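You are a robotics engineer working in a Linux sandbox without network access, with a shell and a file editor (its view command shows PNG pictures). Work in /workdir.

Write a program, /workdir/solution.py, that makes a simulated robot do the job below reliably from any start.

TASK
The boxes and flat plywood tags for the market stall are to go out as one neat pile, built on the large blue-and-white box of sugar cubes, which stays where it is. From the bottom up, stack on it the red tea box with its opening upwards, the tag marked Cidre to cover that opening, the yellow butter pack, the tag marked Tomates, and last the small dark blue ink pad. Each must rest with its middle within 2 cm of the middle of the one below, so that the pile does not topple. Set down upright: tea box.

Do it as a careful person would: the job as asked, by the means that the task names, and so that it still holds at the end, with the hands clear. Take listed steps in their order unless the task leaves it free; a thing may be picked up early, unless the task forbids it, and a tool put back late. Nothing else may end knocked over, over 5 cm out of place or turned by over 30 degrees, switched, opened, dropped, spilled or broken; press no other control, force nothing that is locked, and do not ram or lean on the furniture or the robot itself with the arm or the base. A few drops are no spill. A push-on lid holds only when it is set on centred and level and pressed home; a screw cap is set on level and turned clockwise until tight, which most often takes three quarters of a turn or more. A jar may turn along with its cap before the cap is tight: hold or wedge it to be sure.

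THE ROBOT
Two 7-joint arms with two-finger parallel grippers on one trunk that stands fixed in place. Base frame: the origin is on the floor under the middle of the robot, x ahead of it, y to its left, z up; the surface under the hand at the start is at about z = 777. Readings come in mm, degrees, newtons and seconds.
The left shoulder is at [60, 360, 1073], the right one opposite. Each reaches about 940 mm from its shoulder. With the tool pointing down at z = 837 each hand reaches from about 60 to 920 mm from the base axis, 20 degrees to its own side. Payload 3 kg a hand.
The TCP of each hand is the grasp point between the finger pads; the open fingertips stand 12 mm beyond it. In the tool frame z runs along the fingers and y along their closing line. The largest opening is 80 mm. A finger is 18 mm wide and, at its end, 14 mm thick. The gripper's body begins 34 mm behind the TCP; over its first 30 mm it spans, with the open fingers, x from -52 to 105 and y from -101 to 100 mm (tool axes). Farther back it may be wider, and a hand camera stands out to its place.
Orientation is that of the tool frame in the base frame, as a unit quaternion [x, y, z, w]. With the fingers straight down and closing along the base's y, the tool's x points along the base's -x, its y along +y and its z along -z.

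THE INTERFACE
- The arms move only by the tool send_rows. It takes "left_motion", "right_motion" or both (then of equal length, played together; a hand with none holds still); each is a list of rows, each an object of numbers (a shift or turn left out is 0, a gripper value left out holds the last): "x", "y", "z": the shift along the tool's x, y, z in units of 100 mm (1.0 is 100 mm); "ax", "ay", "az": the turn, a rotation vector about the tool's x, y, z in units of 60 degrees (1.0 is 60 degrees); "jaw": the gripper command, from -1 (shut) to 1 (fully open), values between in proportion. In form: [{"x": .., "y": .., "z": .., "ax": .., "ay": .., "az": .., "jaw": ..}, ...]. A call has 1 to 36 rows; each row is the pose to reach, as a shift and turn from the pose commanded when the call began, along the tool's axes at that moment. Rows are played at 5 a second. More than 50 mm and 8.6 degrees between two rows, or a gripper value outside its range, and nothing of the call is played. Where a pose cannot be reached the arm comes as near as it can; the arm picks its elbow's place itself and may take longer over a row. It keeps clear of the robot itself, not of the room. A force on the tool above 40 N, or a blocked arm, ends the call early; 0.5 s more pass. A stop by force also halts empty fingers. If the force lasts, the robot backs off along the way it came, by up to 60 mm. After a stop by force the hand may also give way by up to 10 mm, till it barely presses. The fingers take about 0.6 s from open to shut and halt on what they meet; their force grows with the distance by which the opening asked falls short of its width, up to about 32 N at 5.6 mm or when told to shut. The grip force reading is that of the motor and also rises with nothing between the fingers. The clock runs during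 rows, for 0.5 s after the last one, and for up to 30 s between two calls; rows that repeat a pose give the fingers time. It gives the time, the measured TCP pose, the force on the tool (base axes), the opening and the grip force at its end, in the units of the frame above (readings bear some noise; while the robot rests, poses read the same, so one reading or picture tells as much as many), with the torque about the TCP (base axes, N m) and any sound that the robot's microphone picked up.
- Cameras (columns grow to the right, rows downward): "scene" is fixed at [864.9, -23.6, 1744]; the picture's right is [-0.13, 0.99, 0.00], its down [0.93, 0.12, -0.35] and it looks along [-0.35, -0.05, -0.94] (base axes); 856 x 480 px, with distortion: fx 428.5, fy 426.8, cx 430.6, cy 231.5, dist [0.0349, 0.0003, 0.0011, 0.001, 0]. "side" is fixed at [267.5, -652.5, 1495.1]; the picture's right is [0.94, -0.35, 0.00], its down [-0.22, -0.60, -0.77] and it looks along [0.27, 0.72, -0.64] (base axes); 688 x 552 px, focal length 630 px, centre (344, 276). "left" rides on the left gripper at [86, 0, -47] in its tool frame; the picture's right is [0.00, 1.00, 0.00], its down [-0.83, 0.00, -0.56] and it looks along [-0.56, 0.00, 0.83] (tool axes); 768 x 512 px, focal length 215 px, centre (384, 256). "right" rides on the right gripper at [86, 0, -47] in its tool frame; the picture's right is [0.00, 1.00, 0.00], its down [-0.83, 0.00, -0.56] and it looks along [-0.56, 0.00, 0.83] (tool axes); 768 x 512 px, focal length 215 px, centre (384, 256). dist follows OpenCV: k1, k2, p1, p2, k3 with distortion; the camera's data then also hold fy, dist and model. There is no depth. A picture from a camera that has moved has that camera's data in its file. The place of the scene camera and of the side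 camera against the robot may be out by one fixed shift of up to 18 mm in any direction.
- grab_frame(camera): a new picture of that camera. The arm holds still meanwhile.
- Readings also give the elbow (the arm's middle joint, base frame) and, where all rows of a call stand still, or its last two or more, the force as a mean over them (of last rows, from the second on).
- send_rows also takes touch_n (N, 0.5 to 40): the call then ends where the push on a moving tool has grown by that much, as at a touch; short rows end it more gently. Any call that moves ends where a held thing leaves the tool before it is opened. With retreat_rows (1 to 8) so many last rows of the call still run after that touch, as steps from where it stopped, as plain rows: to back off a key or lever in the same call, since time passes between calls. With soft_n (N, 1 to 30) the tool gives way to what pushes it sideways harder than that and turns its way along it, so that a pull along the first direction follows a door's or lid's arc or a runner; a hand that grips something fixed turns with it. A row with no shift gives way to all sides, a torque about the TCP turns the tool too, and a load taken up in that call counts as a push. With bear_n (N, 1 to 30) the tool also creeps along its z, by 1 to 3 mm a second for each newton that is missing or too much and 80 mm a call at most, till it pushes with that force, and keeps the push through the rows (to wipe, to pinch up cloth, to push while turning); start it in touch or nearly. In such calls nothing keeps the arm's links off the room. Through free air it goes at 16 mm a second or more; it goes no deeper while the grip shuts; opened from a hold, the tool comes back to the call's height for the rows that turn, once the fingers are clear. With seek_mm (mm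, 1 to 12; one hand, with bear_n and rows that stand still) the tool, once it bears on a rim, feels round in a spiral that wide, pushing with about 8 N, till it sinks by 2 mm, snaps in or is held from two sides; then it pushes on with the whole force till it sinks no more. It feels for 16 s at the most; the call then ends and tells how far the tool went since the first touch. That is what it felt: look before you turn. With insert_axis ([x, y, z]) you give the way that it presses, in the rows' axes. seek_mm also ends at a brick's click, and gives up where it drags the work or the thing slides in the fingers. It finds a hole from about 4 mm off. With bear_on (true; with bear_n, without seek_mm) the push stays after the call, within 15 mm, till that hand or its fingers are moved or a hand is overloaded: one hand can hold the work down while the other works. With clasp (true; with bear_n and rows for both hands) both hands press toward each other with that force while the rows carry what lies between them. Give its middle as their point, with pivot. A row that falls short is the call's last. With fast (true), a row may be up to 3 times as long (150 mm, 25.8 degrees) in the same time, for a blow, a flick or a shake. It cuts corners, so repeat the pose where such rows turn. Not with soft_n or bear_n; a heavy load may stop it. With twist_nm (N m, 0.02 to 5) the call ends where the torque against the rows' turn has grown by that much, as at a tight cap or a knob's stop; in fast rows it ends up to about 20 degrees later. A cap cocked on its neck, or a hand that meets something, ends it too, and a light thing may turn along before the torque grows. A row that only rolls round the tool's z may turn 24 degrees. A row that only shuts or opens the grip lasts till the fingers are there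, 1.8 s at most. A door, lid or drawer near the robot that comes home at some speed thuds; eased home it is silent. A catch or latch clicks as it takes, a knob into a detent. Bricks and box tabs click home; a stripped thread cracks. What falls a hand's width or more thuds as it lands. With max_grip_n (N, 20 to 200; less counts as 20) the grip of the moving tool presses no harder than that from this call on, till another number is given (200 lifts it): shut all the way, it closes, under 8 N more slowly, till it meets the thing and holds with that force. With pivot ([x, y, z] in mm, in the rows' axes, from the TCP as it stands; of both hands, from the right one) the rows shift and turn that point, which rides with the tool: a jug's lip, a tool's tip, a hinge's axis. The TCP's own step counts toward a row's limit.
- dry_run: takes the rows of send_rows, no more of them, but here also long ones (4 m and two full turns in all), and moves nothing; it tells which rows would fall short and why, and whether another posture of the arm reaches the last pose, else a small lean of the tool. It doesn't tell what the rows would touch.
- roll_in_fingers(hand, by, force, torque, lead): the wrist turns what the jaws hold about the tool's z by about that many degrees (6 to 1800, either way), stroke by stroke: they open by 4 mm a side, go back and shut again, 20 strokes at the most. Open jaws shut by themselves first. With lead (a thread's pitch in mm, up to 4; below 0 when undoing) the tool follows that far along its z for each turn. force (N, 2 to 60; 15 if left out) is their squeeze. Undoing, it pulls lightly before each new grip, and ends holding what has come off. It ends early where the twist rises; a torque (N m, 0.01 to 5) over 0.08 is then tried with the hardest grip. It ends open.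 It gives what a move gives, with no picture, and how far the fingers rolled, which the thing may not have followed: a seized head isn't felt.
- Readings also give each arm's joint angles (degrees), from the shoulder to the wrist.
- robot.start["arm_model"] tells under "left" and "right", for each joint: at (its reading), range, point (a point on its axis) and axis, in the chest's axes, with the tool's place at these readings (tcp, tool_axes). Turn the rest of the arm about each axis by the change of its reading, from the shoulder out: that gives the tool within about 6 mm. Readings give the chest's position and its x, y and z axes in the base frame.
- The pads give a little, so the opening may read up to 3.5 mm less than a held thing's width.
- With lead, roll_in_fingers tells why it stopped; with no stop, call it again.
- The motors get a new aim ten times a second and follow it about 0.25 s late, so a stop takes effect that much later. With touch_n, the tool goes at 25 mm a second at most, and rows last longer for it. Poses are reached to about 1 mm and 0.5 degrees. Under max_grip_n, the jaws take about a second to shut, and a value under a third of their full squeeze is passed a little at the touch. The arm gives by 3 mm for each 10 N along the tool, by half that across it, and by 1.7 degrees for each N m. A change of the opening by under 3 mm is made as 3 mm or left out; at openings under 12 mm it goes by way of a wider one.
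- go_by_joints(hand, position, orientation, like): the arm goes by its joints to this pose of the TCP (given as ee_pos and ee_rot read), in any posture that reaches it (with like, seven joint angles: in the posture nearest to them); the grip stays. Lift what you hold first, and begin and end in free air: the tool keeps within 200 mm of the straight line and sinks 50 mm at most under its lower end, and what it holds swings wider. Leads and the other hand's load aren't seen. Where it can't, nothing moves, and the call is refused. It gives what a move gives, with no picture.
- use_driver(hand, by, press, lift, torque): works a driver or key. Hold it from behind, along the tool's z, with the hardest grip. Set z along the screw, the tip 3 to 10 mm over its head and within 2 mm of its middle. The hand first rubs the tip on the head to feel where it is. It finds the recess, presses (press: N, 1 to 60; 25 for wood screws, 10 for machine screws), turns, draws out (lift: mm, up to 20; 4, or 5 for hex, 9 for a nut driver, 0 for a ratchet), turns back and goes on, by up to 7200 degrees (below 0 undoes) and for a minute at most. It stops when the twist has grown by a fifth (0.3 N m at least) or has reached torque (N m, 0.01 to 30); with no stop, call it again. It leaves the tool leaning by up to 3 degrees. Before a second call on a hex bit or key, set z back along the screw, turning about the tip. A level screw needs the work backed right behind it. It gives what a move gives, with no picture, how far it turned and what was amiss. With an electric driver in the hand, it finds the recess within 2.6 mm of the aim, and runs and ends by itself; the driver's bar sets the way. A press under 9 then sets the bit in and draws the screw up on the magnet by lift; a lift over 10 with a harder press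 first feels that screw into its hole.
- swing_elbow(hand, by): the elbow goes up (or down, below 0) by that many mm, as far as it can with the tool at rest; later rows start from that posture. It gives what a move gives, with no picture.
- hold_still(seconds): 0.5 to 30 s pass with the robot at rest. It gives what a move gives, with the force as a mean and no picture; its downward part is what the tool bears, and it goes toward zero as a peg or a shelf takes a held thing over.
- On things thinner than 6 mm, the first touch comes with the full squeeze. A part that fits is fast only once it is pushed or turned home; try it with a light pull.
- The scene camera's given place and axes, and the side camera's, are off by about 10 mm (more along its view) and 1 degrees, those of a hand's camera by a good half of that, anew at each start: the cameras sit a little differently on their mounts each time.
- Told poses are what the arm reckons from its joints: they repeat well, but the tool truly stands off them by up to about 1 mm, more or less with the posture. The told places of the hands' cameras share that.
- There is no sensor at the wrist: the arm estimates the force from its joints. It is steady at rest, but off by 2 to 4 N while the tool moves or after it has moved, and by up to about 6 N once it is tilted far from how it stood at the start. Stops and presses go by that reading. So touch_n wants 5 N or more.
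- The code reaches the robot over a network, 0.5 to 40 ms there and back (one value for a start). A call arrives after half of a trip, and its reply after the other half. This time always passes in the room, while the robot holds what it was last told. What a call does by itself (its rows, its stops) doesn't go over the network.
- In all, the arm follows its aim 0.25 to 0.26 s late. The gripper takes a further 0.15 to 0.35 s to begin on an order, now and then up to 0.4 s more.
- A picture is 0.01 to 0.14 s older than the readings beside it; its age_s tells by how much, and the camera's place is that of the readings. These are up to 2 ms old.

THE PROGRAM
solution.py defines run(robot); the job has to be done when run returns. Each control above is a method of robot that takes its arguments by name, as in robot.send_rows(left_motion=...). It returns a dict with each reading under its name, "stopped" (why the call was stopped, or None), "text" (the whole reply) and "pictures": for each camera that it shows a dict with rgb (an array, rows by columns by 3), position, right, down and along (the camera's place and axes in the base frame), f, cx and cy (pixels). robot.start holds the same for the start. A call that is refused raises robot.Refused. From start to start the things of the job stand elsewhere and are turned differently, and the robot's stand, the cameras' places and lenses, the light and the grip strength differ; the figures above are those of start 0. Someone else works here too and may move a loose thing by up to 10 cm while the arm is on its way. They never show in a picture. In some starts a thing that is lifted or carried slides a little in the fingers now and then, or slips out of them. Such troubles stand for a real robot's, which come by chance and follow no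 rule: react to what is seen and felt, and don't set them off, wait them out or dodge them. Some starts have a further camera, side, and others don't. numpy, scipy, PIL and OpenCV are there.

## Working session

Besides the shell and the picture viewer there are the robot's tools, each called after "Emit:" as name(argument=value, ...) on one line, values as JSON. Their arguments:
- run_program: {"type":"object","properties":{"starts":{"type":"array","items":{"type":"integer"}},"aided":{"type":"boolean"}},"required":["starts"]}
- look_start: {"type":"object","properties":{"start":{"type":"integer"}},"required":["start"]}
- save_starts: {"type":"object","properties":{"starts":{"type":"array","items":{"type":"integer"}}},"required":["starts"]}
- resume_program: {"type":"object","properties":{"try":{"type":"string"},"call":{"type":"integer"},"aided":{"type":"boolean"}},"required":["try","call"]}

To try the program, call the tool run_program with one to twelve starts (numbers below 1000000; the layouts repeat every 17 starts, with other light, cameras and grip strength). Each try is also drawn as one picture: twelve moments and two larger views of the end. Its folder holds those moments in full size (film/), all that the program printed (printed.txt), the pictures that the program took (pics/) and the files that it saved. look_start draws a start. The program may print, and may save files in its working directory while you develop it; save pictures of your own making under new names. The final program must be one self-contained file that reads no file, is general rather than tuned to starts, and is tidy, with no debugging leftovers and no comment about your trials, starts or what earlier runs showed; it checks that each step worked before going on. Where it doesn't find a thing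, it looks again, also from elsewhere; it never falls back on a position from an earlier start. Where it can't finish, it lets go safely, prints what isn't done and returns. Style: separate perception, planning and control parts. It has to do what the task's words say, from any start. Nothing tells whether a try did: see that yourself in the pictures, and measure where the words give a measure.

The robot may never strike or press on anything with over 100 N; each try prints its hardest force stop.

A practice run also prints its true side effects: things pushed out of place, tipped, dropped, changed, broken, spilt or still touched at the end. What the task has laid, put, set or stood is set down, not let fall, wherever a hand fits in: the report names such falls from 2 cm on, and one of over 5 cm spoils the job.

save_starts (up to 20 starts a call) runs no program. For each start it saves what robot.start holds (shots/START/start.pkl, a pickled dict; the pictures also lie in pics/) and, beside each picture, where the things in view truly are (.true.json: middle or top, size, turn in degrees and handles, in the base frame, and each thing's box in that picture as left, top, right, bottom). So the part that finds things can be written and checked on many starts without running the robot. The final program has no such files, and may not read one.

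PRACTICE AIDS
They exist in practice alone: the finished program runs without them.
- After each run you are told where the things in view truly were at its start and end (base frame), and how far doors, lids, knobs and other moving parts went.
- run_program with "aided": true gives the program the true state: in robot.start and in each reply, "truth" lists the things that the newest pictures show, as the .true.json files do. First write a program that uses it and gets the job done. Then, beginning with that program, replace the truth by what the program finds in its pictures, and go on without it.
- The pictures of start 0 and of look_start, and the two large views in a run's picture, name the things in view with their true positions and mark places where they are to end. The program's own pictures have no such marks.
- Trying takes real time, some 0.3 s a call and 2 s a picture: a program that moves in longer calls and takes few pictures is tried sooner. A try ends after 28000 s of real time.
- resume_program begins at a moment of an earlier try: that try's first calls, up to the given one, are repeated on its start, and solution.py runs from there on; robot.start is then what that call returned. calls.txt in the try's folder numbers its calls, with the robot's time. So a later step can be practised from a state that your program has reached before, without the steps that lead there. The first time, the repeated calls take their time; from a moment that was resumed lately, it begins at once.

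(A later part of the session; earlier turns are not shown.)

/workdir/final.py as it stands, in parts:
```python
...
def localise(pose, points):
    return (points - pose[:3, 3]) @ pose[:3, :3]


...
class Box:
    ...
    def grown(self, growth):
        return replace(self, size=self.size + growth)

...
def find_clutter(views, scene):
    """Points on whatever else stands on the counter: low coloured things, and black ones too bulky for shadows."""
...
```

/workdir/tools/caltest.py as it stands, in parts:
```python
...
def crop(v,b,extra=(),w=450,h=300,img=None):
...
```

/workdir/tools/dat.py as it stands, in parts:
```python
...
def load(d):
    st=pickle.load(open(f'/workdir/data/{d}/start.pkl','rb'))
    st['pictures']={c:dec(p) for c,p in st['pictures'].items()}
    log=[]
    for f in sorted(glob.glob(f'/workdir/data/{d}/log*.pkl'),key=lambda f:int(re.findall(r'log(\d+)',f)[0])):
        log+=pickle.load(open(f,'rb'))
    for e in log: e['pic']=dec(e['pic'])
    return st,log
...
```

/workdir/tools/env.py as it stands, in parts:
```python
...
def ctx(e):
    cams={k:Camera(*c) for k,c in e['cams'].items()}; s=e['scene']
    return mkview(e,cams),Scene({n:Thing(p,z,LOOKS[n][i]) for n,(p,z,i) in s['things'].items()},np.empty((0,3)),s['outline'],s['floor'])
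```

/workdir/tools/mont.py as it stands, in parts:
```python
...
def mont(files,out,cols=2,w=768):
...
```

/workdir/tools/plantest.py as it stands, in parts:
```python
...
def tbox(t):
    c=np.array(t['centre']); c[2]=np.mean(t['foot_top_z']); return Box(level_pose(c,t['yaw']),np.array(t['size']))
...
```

```bash
cd /workdir && for s in 58 67; do grep -n -B16 -A3 "nothing between" runs/013_start$s/printed.txt | cut -c1-170; echo; done
```

```text
36-  TRACK #55 sugar box 5 sup 0.78 ov 0.61 merit 1.21 gap 2.3 0.1 at [715. -79. 795.] yaw 146 tilt 0 err [ 0.9  0.3 -1. ] -0.3 ttilt 0
37-  TRACK #55 butter pack 5 sup 0.91 ov 0.75 merit 1.44 gap 2.0 0.0 at [ 700. -255.  788.] yaw 140 tilt 0 err [ 1.3 -1.  -1.4] -0.5 ttilt 0
38-  TRACK #55 ink pad 5 sup 0.91 ov 0.90 merit 1.54 gap 1.5 0.4 at [ 575. -132.  775.] yaw 140 tilt 0 err [-0.6 -0.2 -0.7] -0.3 ttilt 0
39-PLAN #56 tea box STACK left cost 4.3 grip [11.  0. 17.] [-40.  16.] [-34.  16.] by [-160. -194.   53.] 80 5.8s
40-   #57 t=82.7 l n=11 [866.8, 120.7, 889.6] F=[0.6, -0.8, 0.3] w=79.9 g=0.0  
41-  TRACK #58 tea box 1 sup 0.92 ov 0.72 merit 1.42 gap 2.8 0.5 at [874. 117. 807.] yaw 140 tilt 0 err [-2.1  1.4 -0.9] 0.2 ttilt 0
42-   #59 t=84.2 l n=1 [866.0, 123.7, 874.0] F=[1.8, -1.1, 0.0] w=79.9 g=0.1  
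43-   #60 t=86.9 l n=11 [866.2, 124.4, 824.2] F=[0.3, -0.8, -0.2] w=79.9 g=0.1  
44-  CONFIRM tea box sup 0.63 ov 0.79 merit 1.19 gap 0.8 0.8 at [875. 117. 807.] yaw 141 tilt 0 err [-1.   1.2 -0.9] 1.0 ttilt 0
45-   #62 t=89.2 l n=2 [865.8, 124.0, 824.3] F=[0.6, -0.2, -0.5] w=65.3 g=5.7  
46-   #63 t=90.3 l n=2 [865.7, 124.0, 824.2] F=[0.4, -0.3, -0.5] w=64.4 g=16.2  
47-   #64 t=91.4 l n=3 [866.7, 124.7, 867.9] F=[1.6, 0.5, -1.8] w=65.3 g=0.1  
48-   #65 t=92.7 l n=2 [866.1, 124.1, 867.2] F=[1.1, 0.1, -0.4] w=55.8 g=0.0  
49-   #66 t=94.0 l n=2 [866.1, 124.1, 867.2] F=[1.2, 0.2, -0.5] w=51.8 g=0.0  
50-   #67 t=95.3 l n=2 [866.1, 124.1, 867.1] F=[1.2, 0.2, -0.4] w=47.9 g=0.0  
51-   #68 t=96.4 l n=2 [866.1, 124.1, 867.2] F=[1.0, 0.1, -0.4] w=42.8 g=0.1  
52:Setback with the tea box: there is nothing between the fingers
53-   #70 t=99.4 l n=2 [866.1, 124.1, 867.1] F=[1.1, 0.2, -0.4] w=79.7 g=0.0  
54-   #71 t=100.9 l n=4 [866.0, 124.2, 932.5] F=[0.8, -0.5, -0.2] w=79.7 g=0.0  
55-   #72 t=102.8 r n=3 [409.3, -360.9, 1132.0] F=[1.1, 1.7, -0.4] w=79.9 g=0.0  

30-   #41 t=57.6 l n=2 [900.1, 126.5, 832.2] F=[-0.5, -0.7, 0.1] w=64.3 g=16.9  
31-   #42 t=58.6 l n=2 [900.1, 126.5, 832.2] F=[-0.5, -1.0, 0.1] w=64.3 g=16.0  
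32-   #43 t=59.5 l n=2 [900.1, 126.5, 832.2] F=[-0.1, -0.7, 0.0] w=64.3 g=16.5  
33-   #44 t=60.5 l n=2 [900.1, 126.5, 832.2] F=[-0.6, -0.9, 0.1] w=64.3 g=17.1  
34-   #45 t=61.4 l n=2 [900.1, 126.5, 832.2] F=[-0.6, -1.0, 0.1] w=64.3 g=17.1  
35-   #46 t=62.3 l n=2 [900.1, 126.5, 832.2] F=[0.0, -0.7, 0.1] w=64.3 g=16.9  
36-   #47 t=63.3 l n=2 [900.1, 126.5, 832.2] F=[-0.5, -1.1, 0.1] w=64.3 g=17.1  
37-   #48 t=64.2 l n=2 [900.1, 126.5, 832.2] F=[0.0, -0.8, 0.1] w=64.3 g=16.6  
38-   #49 t=65.2 l n=2 [900.1, 126.5, 832.2] F=[0.1, -0.6, 0.1] w=64.3 g=16.9  
39-   #50 t=66.1 l n=2 [900.1, 126.5, 832.2] F=[-0.4, -0.9, 0.1] w=64.3 g=16.4  
40-   #51 t=67.0 l n=2 [900.1, 126.5, 832.2] F=[0.0, -0.9, 0.1] w=64.3 g=16.8  
41-   #52 t=68.0 l n=2 [900.1, 126.5, 832.2] F=[0.1, -0.8, 0.1] w=64.3 g=16.5  
42-   #53 t=68.9 l n=2 [900.1, 126.5, 832.2] F=[0.0, -0.8, 0.1] w=64.3 g=17.1  
43-   #54 t=69.9 l n=2 [900.1, 126.5, 832.2] F=[-0.1, -0.8, 0.2] w=64.3 g=16.5  
44-   #55 t=70.8 l n=2 [900.1, 126.5, 832.2] F=[0.0, -0.6, 0.1] w=64.3 g=17.1  
45-   #56 t=71.7 l n=2 [900.1, 126.5, 832.2] F=[-0.7, -0.6, 0.3] w=64.3 g=16.9  
46:Setback with the tea box: there is nothing between the fingers
47-   #57 t=73.1 l n=2 [900.1, 126.5, 832.2] F=[0.0, -0.8, 0.2] w=79.9 g=0.0  
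48-   #58 t=74.4 l n=4 [900.5, 126.4, 896.9] F=[0.1, 1.3, -0.3] w=79.9 g=0.0  
49-   #60 t=76.4 l n=7 [753.4, 167.9, 1057.6] F=[-1.6, -0.2, -0.3] w=79.9 g=0.1  
```

```bash
cd /workdir && for s in 62 63; do grep -n -B8 -A3 "Setback" runs/013_start$s/printed.txt | cut -c1-230 | tail -14; echo; done; grep -h -A4 "n=[0-9]* .*stopped in row . " runs/013_start6[1-6]/printed.txt | grep -A3 "w=\(79\|80\)\..*stopped" | cut -c1-130 | head -90
```

```text
82-   #87 t=114.7 l n=4 [640.8, 288.5, 987.9] F=[-0.4, 2.0, 1.8] w=74.4 g=0.1  
83-  TRACK #88 butter pack 1 sup 0.85 ov 0.84 merit 1.44 gap 1.0 0.2 at [648. 289. 924.] yaw -177 tilt 0 err [ 2.3 -1.1 -0.1] 0.1 ttilt 0
84-PLAN #89 tag Tomates STACK left cost 1.3 grip [ 8. -0. 12.] [-5. -6.] [ 3. -6.] by [273. -66. 173.] 80 0.1s
85-   #90 t=117.2 l n=9 [383.4, 354.0, 849.5] F=[-1.6, -1.0, 1.8] w=80.1 g=0.1  
86-  TRACK #91 tag Tomates 1 sup 1.00 ov 0.71 merit 1.49 gap 0.5 0.1 at [375. 355. 771.] yaw -5 tilt 0 err [ 0.6 -0.8  1. ] -0.4 ttilt 0
87-   #92 t=118.0 l n=1 [384.1, 354.0, 834.6] F=[-2.3, -0.7, 0.9] w=80.1 g=0.1  
88-   #93 t=120.3 l n=9 [384.1, 354.6, 790.4] F=[-2.2, -1.2, 0.6] w=80.1 g=0.1  
89-   #94 t=122.3 l n=9 [384.0, 354.3, 782.8] F=[-0.1, -0.5, 1.1] w=80.1 g=0.0 stopped in row 8 (left hand): the force on the tool passed its limit a 
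90:Setback with the tag Tomates: stopped in row 8 (left hand): the force on the tool passed its limit at 40 N (the readings are from after the stop); the commanded pose is now the measured one
91-   #95 t=123.6 l n=4 [383.4, 354.5, 847.6] F=[-0.3, 2.1, -0.3] w=80.1 g=0.0  
92-   #97 t=125.7 l n=7 [480.0, 352.3, 1060.1] F=[0.5, 0.3, 0.5] w=80.1 g=0.1  
93-   #100 t=128.3 l n=9 [510.8, 412.1, 1000.0] F=[0.3, 0.0, 1.8] w=80.1 g=0.1  

110-   #117 t=174.1 r n=8 [441.9, 144.5, 1077.1] F=[-0.8, 1.0, -0.7] w=80.0 g=0.0  
--
152-   #164 t=231.1 l n=4 [537.8, 371.7, 1004.5] F=[-0.6, -2.1, -2.5] w=72.0 g=0.0  
153-  TRACK #165 butter pack 1 sup 0.82 ov 0.79 merit 1.37 gap 3.1 2.4 at [537. 374. 943.] yaw 176 tilt 0 err [-0.4  2.3  0.4] 2.0 ttilt 0
154-PLAN #166 tag Tomates STACK left cost 1.8 grip [ 8.  0. 12.] [ 5. -6.] [-5. -6.] by [ 205. -121.  176.] 80 0.1s
155-   #167 t=233.3 l n=8 [339.1, 494.5, 866.1] F=[-0.5, -0.8, 2.1] w=80.0 g=0.0  
156-  TRACK #168 tag Tomates 1 sup 0.71 ov 0.65 merit 1.16 gap 4.6 0.6 at [335. 492. 789.] yaw 6 tilt 0 err [ 1.4 -1.3 -0.8] -0.2 ttilt 0
157-   #169 t=234.3 l n=1 [342.7, 492.0, 851.1] F=[-0.6, 0.5, 1.1] w=80.0 g=0.1  
158-   #170 t=236.6 l n=9 [342.6, 492.1, 806.8] F=[0.2, -0.7, 2.1] w=80.0 g=0.1  
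159-   #171 t=238.4 l n=9 [342.3, 491.9, 801.0] F=[0.2, 0.4, 1.1] w=80.0 g=0.0 stopped in row 7 (left hand): the force on the tool passed its limit a 
160:Setback with the tag Tomates: stopped in row 7 (left hand): the force on the tool passed its limit at 40 N (the readings are from after the stop); the commanded pose is now the measured one
161-   #172 t=239.8 l n=4 [341.8, 491.7, 865.8] F=[0.1, 0.2, 1.2] w=80.0 g=0.1  
162-   #174 t=241.7 l n=7 [440.1, 538.0, 1077.8] F=[-0.1, 0.7, 0.0] w=80.0 g=0.1  
163-   #177 t=244.1 l n=9 [442.0, 604.7, 1017.1] F=[0.1, 0.1, 2.4] w=80.0 g=0.0  

   #39 t=57.0 l n=9 [535.2, 642.1, 799.0] F=[-0.8, 1.9, 2.1] w=80.0 g=0.0 stopped in row 7 (left hand): the force on the tool chan
   #40 t=57.7 l n=1 [535.3, 642.1, 799.0] F=[-0.9, 1.9, 2.3] w=80.0 g=0.0  
   #41 t=58.4 l n=1 [535.3, 642.1, 800.1] F=[-0.6, 2.4, 1.2] w=80.0 g=0.1  
  CONFIRM tag Tomates sup 0.68 ov 0.69 merit 1.16 gap 0.8 0.4 at [536. 642. 787.] yaw -3 tilt 0 err [ 1.7 -1.3 -0.7] 0.1 ttilt 0
--
   #77 t=99.8 l n=9 [349.4, 194.8, 798.7] F=[-1.9, -1.1, 2.6] w=79.4 g=0.0 stopped in row 6 (left hand): the force on the tool cha
   #78 t=100.5 l n=1 [349.4, 194.7, 798.8] F=[-1.8, -1.2, 2.4] w=79.5 g=0.2  
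   #79 t=101.3 l n=1 [348.7, 195.1, 800.3] F=[-1.0, -1.3, 2.8] w=79.4 g=0.1  
   #80 t=102.0 l n=1 [348.9, 195.0, 799.5] F=[-0.7, -1.0, 3.3] w=79.4 g=0.0  
--
   #115 t=143.1 l n=9 [433.8, 643.3, 798.8] F=[-0.3, 1.0, 0.6] w=80.0 g=0.0 stopped in row 7 (left hand): the force on the tool ch
   #116 t=143.8 l n=1 [433.6, 643.4, 800.1] F=[-0.2, 1.5, 0.1] w=80.0 g=0.1  
   #117 t=144.5 l n=1 [433.8, 643.4, 798.9] F=[-0.1, 1.1, 0.5] w=80.0 g=0.2  
   #118 t=145.2 l n=1 [433.7, 643.7, 800.2] F=[0.2, 1.4, -0.1] w=80.0 g=0.1  
--
   #57 t=79.8 l n=9 [374.8, 216.9, 781.9] F=[-1.4, 1.2, 1.6] w=80.1 g=0.1 stopped in row 7 (left hand): the force on the tool chan
   #58 t=80.5 l n=1 [374.9, 216.9, 782.8] F=[-1.4, 1.6, 1.6] w=80.1 g=0.0  
  CONFIRM tag Cidre sup 0.89 ov 0.64 merit 1.33 gap 0.7 0.1 at [391. 215. 771.] yaw 175 tilt 0 err [ 0.5 -0.8  1. ] -0.3 ttilt 0
   #60 t=82.1 l n=2 [374.7, 216.8, 782.8] F=[-1.5, 1.6, 1.6] w=69.0 g=18.6  
--
   #94 t=122.3 l n=9 [384.0, 354.3, 782.8] F=[-0.1, -0.5, 1.1] w=80.1 g=0.0 stopped in row 8 (left hand): the force on the tool pa
Setback with the tag Tomates: stopped in row 8 (left hand): the force on the tool passed its limit at 40 N (the readings are from 
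   #95 t=123.6 l n=4 [383.4, 354.5, 847.6] F=[-0.3, 2.1, -0.3] w=80.1 g=0.0  
   #97 t=125.7 l n=7 [480.0, 352.3, 1060.1] F=[0.5, 0.3, 0.5] w=80.1 g=0.1  
--
   #116 t=142.8 l n=9 [375.5, 355.6, 782.8] F=[0.1, 0.0, 3.4] w=80.1 g=0.0 stopped in row 7 (left hand): the force on the tool cha
   #117 t=143.5 l n=1 [375.6, 355.7, 783.5] F=[1.0, 0.0, 2.3] w=80.1 g=0.0  
  CONFIRM tag Tomates sup 0.98 ov 0.69 merit 1.46 gap 0.3 0.2 at [376. 356. 771.] yaw -6 tilt 0 err [ 0.9 -0.3  1. ] -0.7 ttilt 0
   #119 t=145.3 l n=2 [375.5, 355.7, 783.0] F=[1.2, 0.2, 2.4] w=69.0 g=18.1  
--
   #87 t=133.9 l n=9 [412.4, 235.0, 800.0] F=[-0.9, -0.5, 2.6] w=79.5 g=0.1 stopped in row 7 (left hand): the force on the tool ch
   #88 t=134.7 l n=1 [413.1, 236.3, 801.3] F=[-0.5, -0.8, 1.6] w=79.5 g=0.0  
   #89 t=135.4 l n=1 [412.8, 235.6, 800.6] F=[-0.9, -0.7, 1.7] w=79.5 g=0.0  
  CONFIRM tag Cidre sup 0.71 ov 0.66 merit 1.17 gap 2.4 0.2 at [415. 237. 789.] yaw 6 tilt 0 err [ 2.7  0.7 -0.9] -0.4 ttilt 0
--
   #171 t=238.4 l n=9 [342.3, 491.9, 801.0] F=[0.2, 0.4, 1.1] w=80.0 g=0.0 stopped in row 7 (left hand): the force on the tool pas
Setback with the tag Tomates: stopped in row 7 (left hand): the force on the tool passed its limit at 40 N (the readings are from 
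   #172 t=239.8 l n=4 [341.8, 491.7, 865.8] F=[0.1, 0.2, 1.2] w=80.0 g=0.1  
   #174 t=241.7 l n=7 [440.1, 538.0, 1077.8] F=[-0.1, 0.7, 0.0] w=80.0 g=0.1  
--
   #193 t=257.9 l n=9 [349.8, 494.2, 801.0] F=[-1.1, -0.1, 1.8] w=80.0 g=0.3 stopped in row 6 (left hand): the force on the tool c
   #194 t=258.6 l n=1 [349.8, 494.2, 802.0] F=[-0.3, 0.1, 1.0] w=80.0 g=0.0  
  CONFIRM tag Tomates sup 0.54 ov 0.62 merit 0.97 gap 0.8 0.1 at [335. 492. 789.] yaw 6 tilt 0 err [ 0.8 -1.3 -0.8] -0.2 ttilt 0
   #196 t=260.2 l n=2 [349.7, 494.2, 802.0] F=[-0.5, 0.3, 1.1] w=69.0 g=18.1  
--
   #57 t=74.3 l n=9 [375.9, 370.9, 786.8] F=[-1.4, -0.3, -0.2] w=79.5 g=0.1 stopped in row 8 (left hand): the force on the tool ch
   #58 t=75.0 l n=1 [376.0, 370.9, 788.0] F=[-0.3, -1.6, -1.3] w=79.5 g=0.1  
  CONFIRM tag Cidre sup 0.98 ov 0.57 merit 1.37 gap 0.7 0.2 at [368. 372. 775.] yaw -1 tilt 0 err [-1.5 -0.  -0.7] 0.0 ttilt 0
   #60 t=76.8 l n=2 [375.8, 370.8, 787.8] F=[-0.1, -0.8, -1.3] w=69.1 g=18.1  
--
   #94 t=118.0 l n=9 [447.1, 451.4, 785.9] F=[-0.1, -0.3, 1.6] w=79.8 g=0.0 stopped in row 7 (left hand): the force on the tool ch
   #95 t=118.8 l n=1 [447.1, 451.4, 786.0] F=[-0.5, -0.4, 1.4] w=79.8 g=0.0  
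   #96 t=119.5 l n=1 [447.2, 451.3, 787.1] F=[1.2, 0.3, -0.2] w=79.8 g=0.1  
  CONFIRM tag Tomates sup 0.98 ov 0.70 merit 1.46 gap 1.1 0.1 at [449. 452. 775.] yaw -1 tilt 0 err [-0.3  0.6 -0.7] -0.2 ttilt 0
--
   #133 t=162.7 r n=9 [461.8, -112.6, 798.0] F=[-0.9, 1.1, 1.9] w=80.0 g=0.1 stopped in row 7 (right hand): the force on the tool 
   #134 t=163.4 r n=1 [461.8, -112.7, 798.0] F=[-1.0, 1.1, 1.9] w=80.0 g=0.0  
   #135 t=164.1 r n=1 [461.8, -112.6, 799.1] F=[-0.8, 0.9, 1.0] w=80.0 g=0.2  
  CONFIRM tag Cidre sup 0.99 ov 0.69 merit 1.47 gap 0.9 0.1 at [ 463. -112.  787.] yaw 142 tilt 0 err [-0.1 -0.5  0.1] 0.0 ttilt 0
--
   #164 t=193.5 r n=9 [544.9, -127.3, 798.1] F=[-1.4, -0.6, 1.7] w=80.0 g=0.1 stopped in row 8 (right hand): the force on the tool
   #165 t=194.2 r n=1 [544.7, -127.0, 799.0] F=[-1.2, -0.6, 1.2] w=80.0 g=0.0  
  CONFIRM tag Cidre sup 0.98 ov 0.69 merit 1.46 gap 1.3 0.1 at [ 546. -128.  787.] yaw 146 tilt 0 err [0.6 0.1 0.1] -0.5 ttilt 0
   #167 t=195.6 r n=2 [544.7, -127.1, 798.9] F=[-1.2, -0.5, 1.2] w=69.1 g=17.7  
--
   #201 t=235.7 r n=9 [576.5, 20.3, 798.3] F=[-0.6, 1.0, 1.9] w=80.0 g=0.1 stopped in row 7 (right hand): the force on the tool ch
   #202 t=236.4 r n=1 [576.6, 20.3, 799.7] F=[-0.5, 0.8, 0.7] w=80.0 g=0.2  
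   #203 t=237.1 r n=1 [576.8, 20.3, 798.4] F=[-0.1, 1.3, 0.6] w=80.0 g=0.1  
   #204 t=237.8 r n=1 [576.5, 20.4, 799.4] F=[-0.7, 1.3, -0.1] w=80.0 g=0.0  
--
   #57 t=77.7 l n=9 [418.6, 274.8, 789.7] F=[1.1, 0.6, 0.7] w=79.5 g=0.0 stopped in row 8 (left hand): the force on the tool chang
   #58 t=78.5 l n=1 [418.5, 274.6, 790.8] F=[0.9, 0.6, 0.8] w=79.5 g=0.0  
  CONFIRM tag Cidre sup 0.99 ov 0.61 merit 1.41 gap 0.6 0.1 at [418. 275. 779.] yaw -3 tilt 0 err [ 0.  -0.7  0.4] 0.2 ttilt 0
   #60 t=79.9 l n=2 [418.4, 274.7, 790.7] F=[1.0, 0.6, 0.8] w=69.0 g=17.0  
--
   #93 t=123.8 l n=9 [335.8, 530.4, 789.5] F=[1.0, -0.3, 1.8] w=79.9 g=0.2 stopped in row 8 (left hand): the force on the tool cha
   #94 t=124.7 l n=1 [336.3, 530.1, 790.6] F=[1.2, -0.5, 1.5] w=79.9 g=0.0  
  CONFIRM tag Tomates sup 0.99 ov 0.60 merit 1.40 gap 1.7 0.1 at [328. 531. 779.] yaw -3 tilt 0 err [-0.3 -0.5  0.4] 0.2 ttilt 0
   #96 t=126.1 l n=2 [336.4, 530.0, 790.1] F=[1.5, -0.4, 1.5] w=69.0 g=17.0  
```

```bash
cd /workdir && ls runs/013_start62; grep -rih "hardest" runs/01[23]*/*.txt | sort | uniq -c | head; tail -c 3200 runs/013_start62/printed.txt | tr -s ' ' | head; sed -n 90,98p runs/013_start62/calls.txt | cut -c1-300
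```

```text
calls.txt
film
film.png
pics
printed.txt
solution.py
 [649.8, 286.8, 990.3] F=[-1.3, 0.3, -2.0] w=59.7 g=19.1 
 #142 t=171.9 l n=5 [649.9, 287.2, 971.6] F=[-1.5, 0.5, -0.8] w=59.7 g=18.6 
 #143 t=174.2 l n=16 [650.2, 287.0, 963.4] F=[-0.8, 2.3, 1.7] w=59.7 g=19.5 stopped in row 9 (left hand): the force on the tool changed by as much 
 LOWER early -0.2
 #144 t=175.6 l n=2 [650.2, 286.9, 963.4] F=[-0.6, 2.2, 1.3] w=72.6 g=0.0 
 #145 t=176.9 l n=4 [649.7, 287.3, 1028.1] F=[-0.3, 0.9, -0.6] w=72.6 g=0.1 
 TRACK #146 ink pad 1 sup 0.93 ov 0.92 merit 1.57 gap 0.4 0.3 at [648. 287. 956.] yaw -177 tilt 0 err [-0.3 -0.9 1.6] -0.3 ttilt 0
 #147 t=179.7 l n=11 [361.5, 534.8, 1131.2] F=[-1.8, 0.0, 0.9] w=72.6 g=0.1 
The pile stands.

90 117.2 s send_rows
91 117.2 s grab_frame
92 118.0 s send_rows
93 120.3 s send_rows
94 122.3 s send_rows
95 123.6 s send_rows
96 123.7 s dry_run
97 125.7 s send_rows
98 125.8 s grab_frame
```

```bash
cd /workdir && cat tools/cluttest2.py; grep -v "^   #" runs/013_start69/printed.txt | cut -c1-170 | head -40; cat > /tmp/a.py <<'E'
exec(open('/workdir/tools/env.py').read())
st,log=load('013_start69')
print([(t['name'],t['centre'],t['size'],t['yaw']) for t in log[3]['truth'] if t['name'] in('tea box','sugar box') or 'stamp' in t['name']])
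mont([lab(e) for e in log[:12]],'viz/m.png',3,640)
E
python3 /tmp/a.py
```

```text
exec(open('/workdir/tools/env.py').read())
src=open('src/15_find.py').read(); i=src.index('def find_clutter'); src=src[i:src.index('\ndef ',i+5)]
variants={}
def vivid(red,blue,bright): return ramp(red,0.35,0.5)
for k,(a,b) in {'old':('',''),'viv':("solid = bodies(","solid = bodies(vivid,(3,3,3),-1,1.) | bodies("),'viv2':("solid = bodies(","solid = bodies(vivid,(2,3,3),-1,.8) | bodies(")}.items():
    g=dict(globals()); exec(src.replace(a,b),g); variants[k]=g['find_clutter']
def survey_of(d):
    try: return cached(d)
    except KeyError: pass
    st,log=load(d); E=[e for e in log if 'survey' not in e['note']][0]; sc=ctx(E)[1]; V=[]; O={}
    for e in log:
        if 'survey' in e['note'] and len(V)<10:
            e['cams']=E['cams']; V.append(ctx(e)[0])
            for t in e['truth']:
                if 'size' in t and any(k in t['name'] for k in('peg','stamp','ashtray')): O[(t['name'],)+tuple(np.round(np.array(t['centre'])/15))]=tbox(t)
    return V,sc,O
for d in DS[1:]:
    if not d.endswith(('t1','t22','t52','t53','t24','t55','t16','t27')): continue
    V,sc,O=survey_of(d); out=[]
    for k,f in variants.items():
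        C=f(V,sc); D=np.array([b.distance(C) for b in O.values()]); s=[b for n,b in O.items() if 'stamp' in n[0]]
        cov=-1
        if s:
            ring=np.array([[*s[0].centre[:2]+11*np.array([np.cos(a),np.sin(a)]),s[0].top-6] for a in np.arange(0,6.3,.5)]); cov=cKDTree(C).query(ring)[0].max()
        out.append('%s cov %3.0f ph %4d'%(k,cov,(D.min(0)>12).sum()))
    print(d[4:].ljust(8),' | '.join(out))
  COUNTER 10 views 772.2 [771.0] 4.0s
  FIND #32 sugar box 10 views sup 0.58 ov 0.45 merit 0.89 at [334. 492. 798.] yaw 82 tilt 0 err [0.9 0.  0.5] 0.5 ttilt 0 [166. 108.  53.] 1.3s
  FIND #32 tea box 10 views sup 0.80 ov 0.69 merit 1.28 at [771. 576. 810.] yaw 178 tilt 0 err [1.8 4.2 0. ] 2.9 ttilt 0 [139.  63.  76.] 1.1s
  FIND #32 butter pack 10 views sup 0.87 ov 0.75 merit 1.39 at [753. 365. 792.] yaw 176 tilt 0 err [-0.8 -0.5  0.6] 0.6 ttilt 0 [98. 60. 39.] 0.3s
  FIND #32 ink pad 10 views sup 0.97 ov 0.92 merit 1.61 at [391. 101. 779.] yaw 175 tilt 0 err [0.7 1.1 1. ] 0.5 ttilt 0 [88. 59. 14.] 0.3s
  FIND #32 tag Cidre 10 views sup 0.93 ov 0.75 merit 1.46 at [573. 646. 774.] yaw 175 tilt 0 err [-0.6 -0.9  1.2] 0.2 ttilt 0 [96. 67.  3.] 0.3s
  FIND #32 tag Cidre 10 views sup 0.98 ov 0.64 merit 1.43 at [369. 183. 774.] yaw -5 tilt 0 err [0.2 0.4 1.2] 0.4 ttilt 0 [98. 69.  3.] 0.7s
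  LETTER 4.319133737723985 [573. 646. 774.]
  LETTER 2.605981804976501 [369. 183. 774.]
PLAN #34 ink pad PUSH right cost 4.4 grip [  0. -42.  12.] [85. 12.] [85. 12.] by [ -2. -20.   0.] 24 6.2s
  TRACK #36 ink pad 1 sup 0.92 ov 0.88 merit 1.54 gap 1.4 0.0 at [389. 102. 779.] yaw 175 tilt 0 err [-0.6  1.5  1. ] 0.4 ttilt 0
  TRACK #43 ink pad 1 sup 0.78 ov 0.75 merit 1.31 gap 92.2 1.3 at [481.  90. 779.] yaw 174 tilt 0 err [-1.2  1.8  1. ] 0.2 ttilt 0
Setback with the ink pad: the ink pad does not show where it should be
  TRACK #59 ink pad 5 sup 0.91 ov 0.86 merit 1.52 gap 93.5 1.2 at [482.  89. 779.] yaw 174 tilt 0 err [0.2 1.5 1. ] 0.3 ttilt 0
  TRACK #59 tag Cidre 5 sup 1.00 ov 0.69 merit 1.48 gap 0.2 0.2 at [369. 184. 774.] yaw -4 tilt 0 err [0.1 0.5 1.2] 0.6 ttilt 0
PLAN #61 tea box STACK left cost 7.5 grip [ 0.  0. 15.] [-2. -8.] [82. -8.] by [-437.  -84.   53.] 77 0.6s
  TRACK #63 tea box 1 sup 0.92 ov 0.30 merit 1.14 gap 5.6 1.9 at [770. 571. 810.] yaw 176 tilt 0 err [ 0.6 -1.2  0. ] 1.0 ttilt 0
Setback with the tea box: the hand met something on its way down
  TRACK #81 tea box 5 sup 0.89 ov 0.72 merit 1.40 gap 0.8 0.8 at [769. 571. 810.] yaw 175 tilt 0 err [-0.  -0.8  0. ] 0.5 ttilt 0
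  TRACK #81 butter pack 5 sup 0.89 ov 0.77 merit 1.44 gap 2.0 0.2 at [754. 367. 792.] yaw 176 tilt 0 err [-0.6  1.5  0.6] 0.8 ttilt 0
  TRACK #81 tag Cidre 5 sup 0.89 ov 0.70 merit 1.37 gap 1.2 0.4 at [575. 646. 774.] yaw 175 tilt 0 err [ 0.6 -0.7  1.2] -0.2 ttilt 0
PLAN #82 tea box STACK left cost 7.5 grip [11. -0. 16.] [-5. 16.] [-98.  16.] by [-435.  -79.   53.] 77 0.5s
  TRACK #84 tea box 1 sup 0.85 ov 0.70 merit 1.34 gap 0.8 0.9 at [769. 572. 810.] yaw 176 tilt 0 err [-0.4 -0.2  0. ] 1.3 ttilt 0
Setback with the tea box: the hand met something on its way down
  TRACK #102 tea box 5 sup 0.86 ov 0.72 merit 1.36 gap 1.2 0.9 at [769. 571. 810.] yaw 175 tilt 0 err [ 0.4 -1.2  0. ] 0.3 ttilt 0
  TRACK #102 butter pack 5 sup 0.89 ov 0.79 merit 1.45 gap 0.7 0.1 at [754. 366. 792.] yaw 176 tilt 0 err [-0.   1.1  0.6] 0.9 ttilt 0
  TRACK #102 tag Cidre 5 sup 0.99 ov 0.69 merit 1.47 gap 0.6 0.9 at [574. 646. 774.] yaw 176 tilt 0 err [ 0.  -0.8  1.2] 0.7 ttilt 0
PLAN #103 tea box STACK left cost 7.7 grip [-11.  -0.  14.] [-5.  0.] [82.  0.] by [-435.  -79.   53.] 77 1.0s
  TRACK #105 tea box 1 sup 0.88 ov 0.37 merit 1.14 gap 0.2 0.8 at [769. 571. 810.] yaw 176 tilt 0 err [ 0.3 -1.1  0. ] 1.0 ttilt 0
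Setback with the tea box: the hand met something on its way down
  TRACK #123 tea box 5 sup 0.87 ov 0.72 merit 1.38 gap 0.4 0.4 at [769. 571. 810.] yaw 176 tilt 0 err [ 0.2 -0.7  0. ] 0.5 ttilt 0
  TRACK #123 butter pack 5 sup 0.87 ov 0.76 merit 1.40 gap 0.5 0.4 at [754. 367. 792.] yaw 176 tilt 0 err [0.2 1.5 0.6] 0.5 ttilt 0
  TRACK #123 tag Cidre 5 sup 0.95 ov 0.69 merit 1.43 gap 0.3 0.3 at [574. 646. 774.] yaw 175 tilt 0 err [-0.1 -0.6  1.2] 0.4 ttilt 0
PLAN #124 tea box STACK left cost 8.2 grip [22. -0. 15.] [-4.  8.] [-98.   8.] by [-435.  -79.   53.] 77 1.1s
  TRACK #126 tea box 1 sup 0.89 ov 0.67 merit 1.36 gap 0.4 0.7 at [769. 571. 810.] yaw 176 tilt 0 err [-0.2 -0.6  0. ] 1.3 ttilt 0
  CONFIRM tea box sup 0.65 ov 0.82 merit 1.22 gap 0.6 0.2 at [769. 571. 810.] yaw 176 tilt 0 err [ 0.5 -0.8  0. ] 1.0 ttilt 0
  TRACK #132 tea box held sup 0.74 ov 0.82 merit 1.31 gap 0.5 0.2 at [769. 572. 852.] yaw 176 tilt 0 err [-0.   0.1  0.4] 1.3 ttilt 0
  TRACK #134 tea box held sup 0.79 ov 0.85 merit 1.39 gap 0.6 0.3 at [334. 490. 903.] yaw 83 tilt 0 err [-0.1 -0.1  0.6] 0.8 ttilt 0
  CONFIRM sugar box sup 0.70 ov 0.67 merit 1.17 gap 7.7 0.4 at [331. 485. 798.] yaw 82 tilt 0 err [ 8.4 -1.5  0.5] 0.1 ttilt 0 BIGERR
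  LOWER early 0.3
[('tea box', [769.0, 572.0, 810.0], [140.0, 66.0, 78.0], -5.0), ('sugar box', [334.0, 493.0, 798.0], [170.0, 112.0, 54.0], -98.0), ('date stamp', [770.0, 511.0, 807.0], [50.0, 28.0, 72.0], -5.0)]
```

View /workdir/viz/m.png

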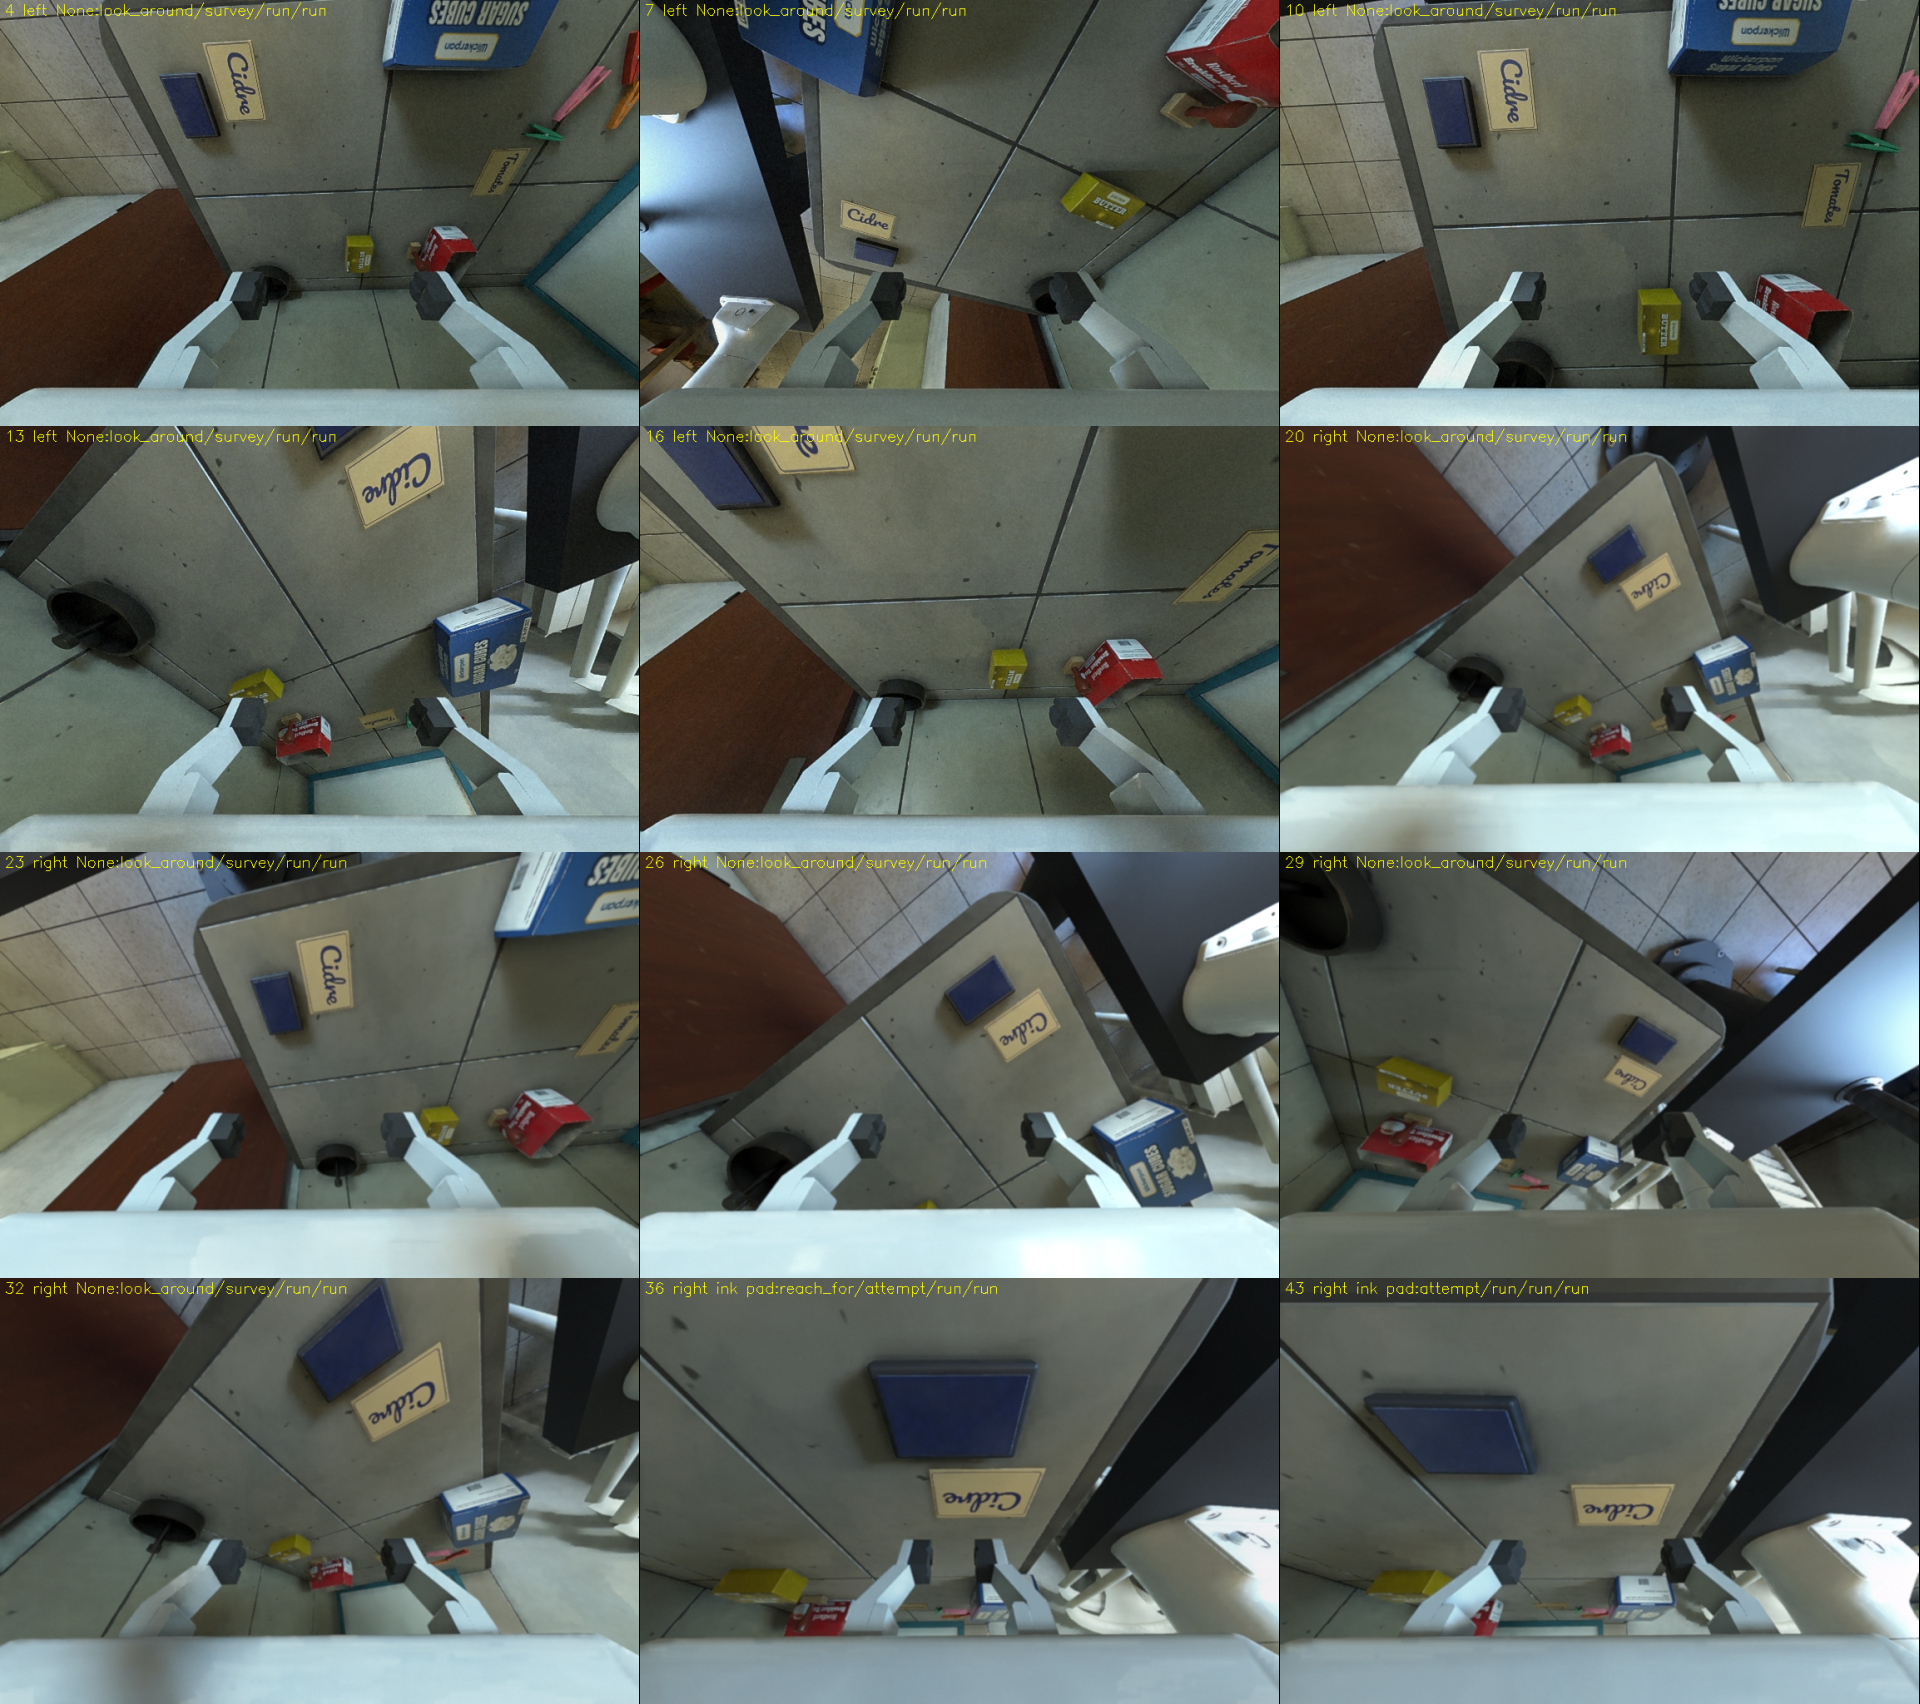

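```bash
cd /workdir && cat > /tmp/a.py <<'E'
exec(open('/workdir/tools/env.py').read())
st,log=load('013_start69')
E=[e for e in log if e['n']==84][0]; sc=ctx(E)[1]
for e in log: e['cams']=E['cams']
S=[ctx(e)[0] for e in log if 'survey' in e['note']]; L=[ctx(e)[0] for e in log if 66<e['n']<=81]
stamp=[tbox(t) for t in log[3]['truth'] if 'stamp' in t['name']][0]
print([(e['n'],[(t['centre'],t['tilt']) for t in e['truth'] if 'stamp' in t['name']]) for e in log if 60<e['n']<140][::3])
for nm,V in (('survey',S),('close',L),('both',S+L)):
    C=find_clutter(V,sc); P=localise(stamp.pose,C); P=P[np.abs(P[:,:2]).max(1)<50]
    print(nm,len(C))
    for z in np.unique(P[:,2].round())[::2]:
        Q=P[P[:,2].round()==z]; print('   h',z+36,'x',Q[:,0].min().round(),Q[:,0].max().round(),'y',Q[:,1].min().round(),Q[:,1].max().round())
mont([crop(v,stamp.grown(50),[(stamp,(255,255,0))]) for v in [S[1]]+[ctx(e)[0] for e in log if 60<e['n']<=84 or e['n']==126]],'viz/m.png',3,450)
E
python3 /tmp/a.py; grep -h "FIND.*tag" runs/012_start51/printed.txt | cut -c1-150; grep -A12 "^PLAN #124" runs/013_start69/printed.txt | cut -c1-160
```

```text
[(63, [([770.0, 511.0, 807.0], 0)]), (75, [([770.0, 511.0, 807.0], 0)]), (84, [([770.0, 511.0, 807.0], 0)]), (96, [([770.0, 511.0, 807.0], 0)]), (105, [([770.0, 511.0, 807.0], 0)]), (117, [([770.0, 511.0, 807.0], 0)]), (126, [([770.0, 511.0, 807.0], 0)]), (134, [])]
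survey 3585
close 508
   h 6.0 x -12.0 35.0 y -15.0 13.0
   h 16.0 x -12.0 31.0 y -15.0 13.0
   h 26.0 x -12.0 26.0 y -13.0 13.0
   h 36.0 x -12.0 22.0 y -13.0 13.0
   h 46.0 x -12.0 19.0 y -13.0 13.0
   h 56.0 x -12.0 16.0 y -10.0 13.0
   h 66.0 x -12.0 10.0 y -10.0 13.0
   h 76.0 x -12.0 4.0 y -8.0 13.0
   h 86.0 x -12.0 -2.0 y -5.0 13.0
   h 96.0 x -12.0 -8.0 y 1.0 9.0
both 4006
   h 6.0 x -9.0 25.0 y -10.0 13.0
   h 16.0 x -9.0 25.0 y -10.0 13.0
   h 26.0 x -9.0 25.0 y -10.0 13.0
   h 36.0 x -9.0 25.0 y -10.0 13.0
   h 46.0 x -9.0 22.0 y -10.0 13.0
   h 56.0 x -9.0 16.0 y -10.0 13.0
   h 66.0 x -9.0 10.0 y -7.0 13.0
   h 76.0 x -9.0 4.0 y -2.0 13.0
   h 86.0 x -9.0 -2.0 y 1.0 13.0
  FIND #32 tag Cidre 10 views sup 0.95 ov 0.71 merit 1.45 at [628. 161. 777.] yaw 131 tilt 0 err [-3.   1.4 -1.1] 0.5 ttilt 0 [97. 70.  3.] 0.4s
  FIND #32 tag Cidre 10 views sup 0.93 ov 0.63 merit 1.37 at [411. -25. 777.] yaw 131 tilt 0 err [-2.8 -0.2 -1.1] 0.2 ttilt 0 [97. 70.  3.] 2.5s
  FIND #145 tag Tomates 5 views sup 0.98 ov 0.74 merit 1.49 at [628. 160. 777.] yaw 132 tilt 0 err [-2.   0.7 -1.1] -0.3 ttilt 0 [97. 70.  3.] 0.3s
  FIND #176 tag Tomates 5 views sup 0.42 ov 0.53 merit 0.79 at [797. 191. 810.] yaw 62 tilt 33 err [-292.8   64.2  -25.3] -3.2 ttilt 73 BIGERR [97. 70
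  FIND #192 tag Tomates 10 views sup 0.87 ov 0.67 merit 1.34 at [614. -47. 837.] yaw 64 tilt 74 err [ 0.1 -1.2  1.3] -0.7 ttilt 73 [97. 70.  3.] 3.0s
  FIND #1009 tag Tomates 5 views sup 0.99 ov 0.73 merit 1.50 at [519. -24. 777.] yaw 112 tilt 0 err [-2.6 -0.7 -1.1] -0.4 ttilt 0 [97. 70.  3.] 0.4s
PLAN #124 tea box STACK left cost 8.2 grip [22. -0. 15.] [-4.  8.] [-98.   8.] by [-435.  -79.   53.] 77 1.1s
   #125 t=133.2 l n=3 [747.0, 573.6, 890.2] F=[0.5, -0.9, 0.1] w=80.2 g=0.2  
  TRACK #126 tea box 1 sup 0.89 ov 0.67 merit 1.36 gap 0.4 0.7 at [769. 571. 810.] yaw 176 tilt 0 err [-0.2 -0.6  0. ] 1.3 ttilt 0
   #127 t=134.0 l n=1 [746.6, 572.9, 876.0] F=[0.5, -1.1, 0.9] w=80.2 g=0.0  
   #128 t=136.8 l n=11 [746.5, 573.4, 825.7] F=[0.1, -0.9, 0.4] w=80.2 g=0.1  
  CONFIRM tea box sup 0.65 ov 0.82 merit 1.22 gap 0.6 0.2 at [769. 571. 810.] yaw 176 tilt 0 err [ 0.5 -0.8  0. ] 1.0 ttilt 0
   #130 t=138.6 l n=2 [746.5, 573.4, 825.8] F=[0.0, -0.9, 0.7] w=65.0 g=11.9  
   #131 t=139.7 l n=3 [746.2, 573.5, 868.0] F=[-0.3, -0.4, -1.6] w=65.0 g=11.9  
  TRACK #132 tea box held sup 0.74 ov 0.82 merit 1.31 gap 0.5 0.2 at [769. 572. 852.] yaw 176 tilt 0 err [-0.   0.1  0.4] 1.3 ttilt 0
   #133 t=143.3 l n=15 [337.0, 512.9, 918.5] F=[-0.4, -0.3, -2.5] w=65.0 g=12.0  
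  TRACK #134 tea box held sup 0.79 ov 0.85 merit 1.39 gap 0.6 0.3 at [334. 490. 903.] yaw 83 tilt 0 err [-0.1 -0.1  0.6] 0.8 ttilt 0
  CONFIRM sugar box sup 0.70 ov 0.67 merit 1.17 gap 7.7 0.4 at [331. 485. 798.] yaw 82 tilt 0 err [ 8.4 -1.5  0.5] 0.1 ttilt 0 BIGERR
   #135 t=144.2 l n=1 [336.1, 511.1, 918.1] F=[0.3, 0.8, -1.6] w=65.0 g=12.2  
```

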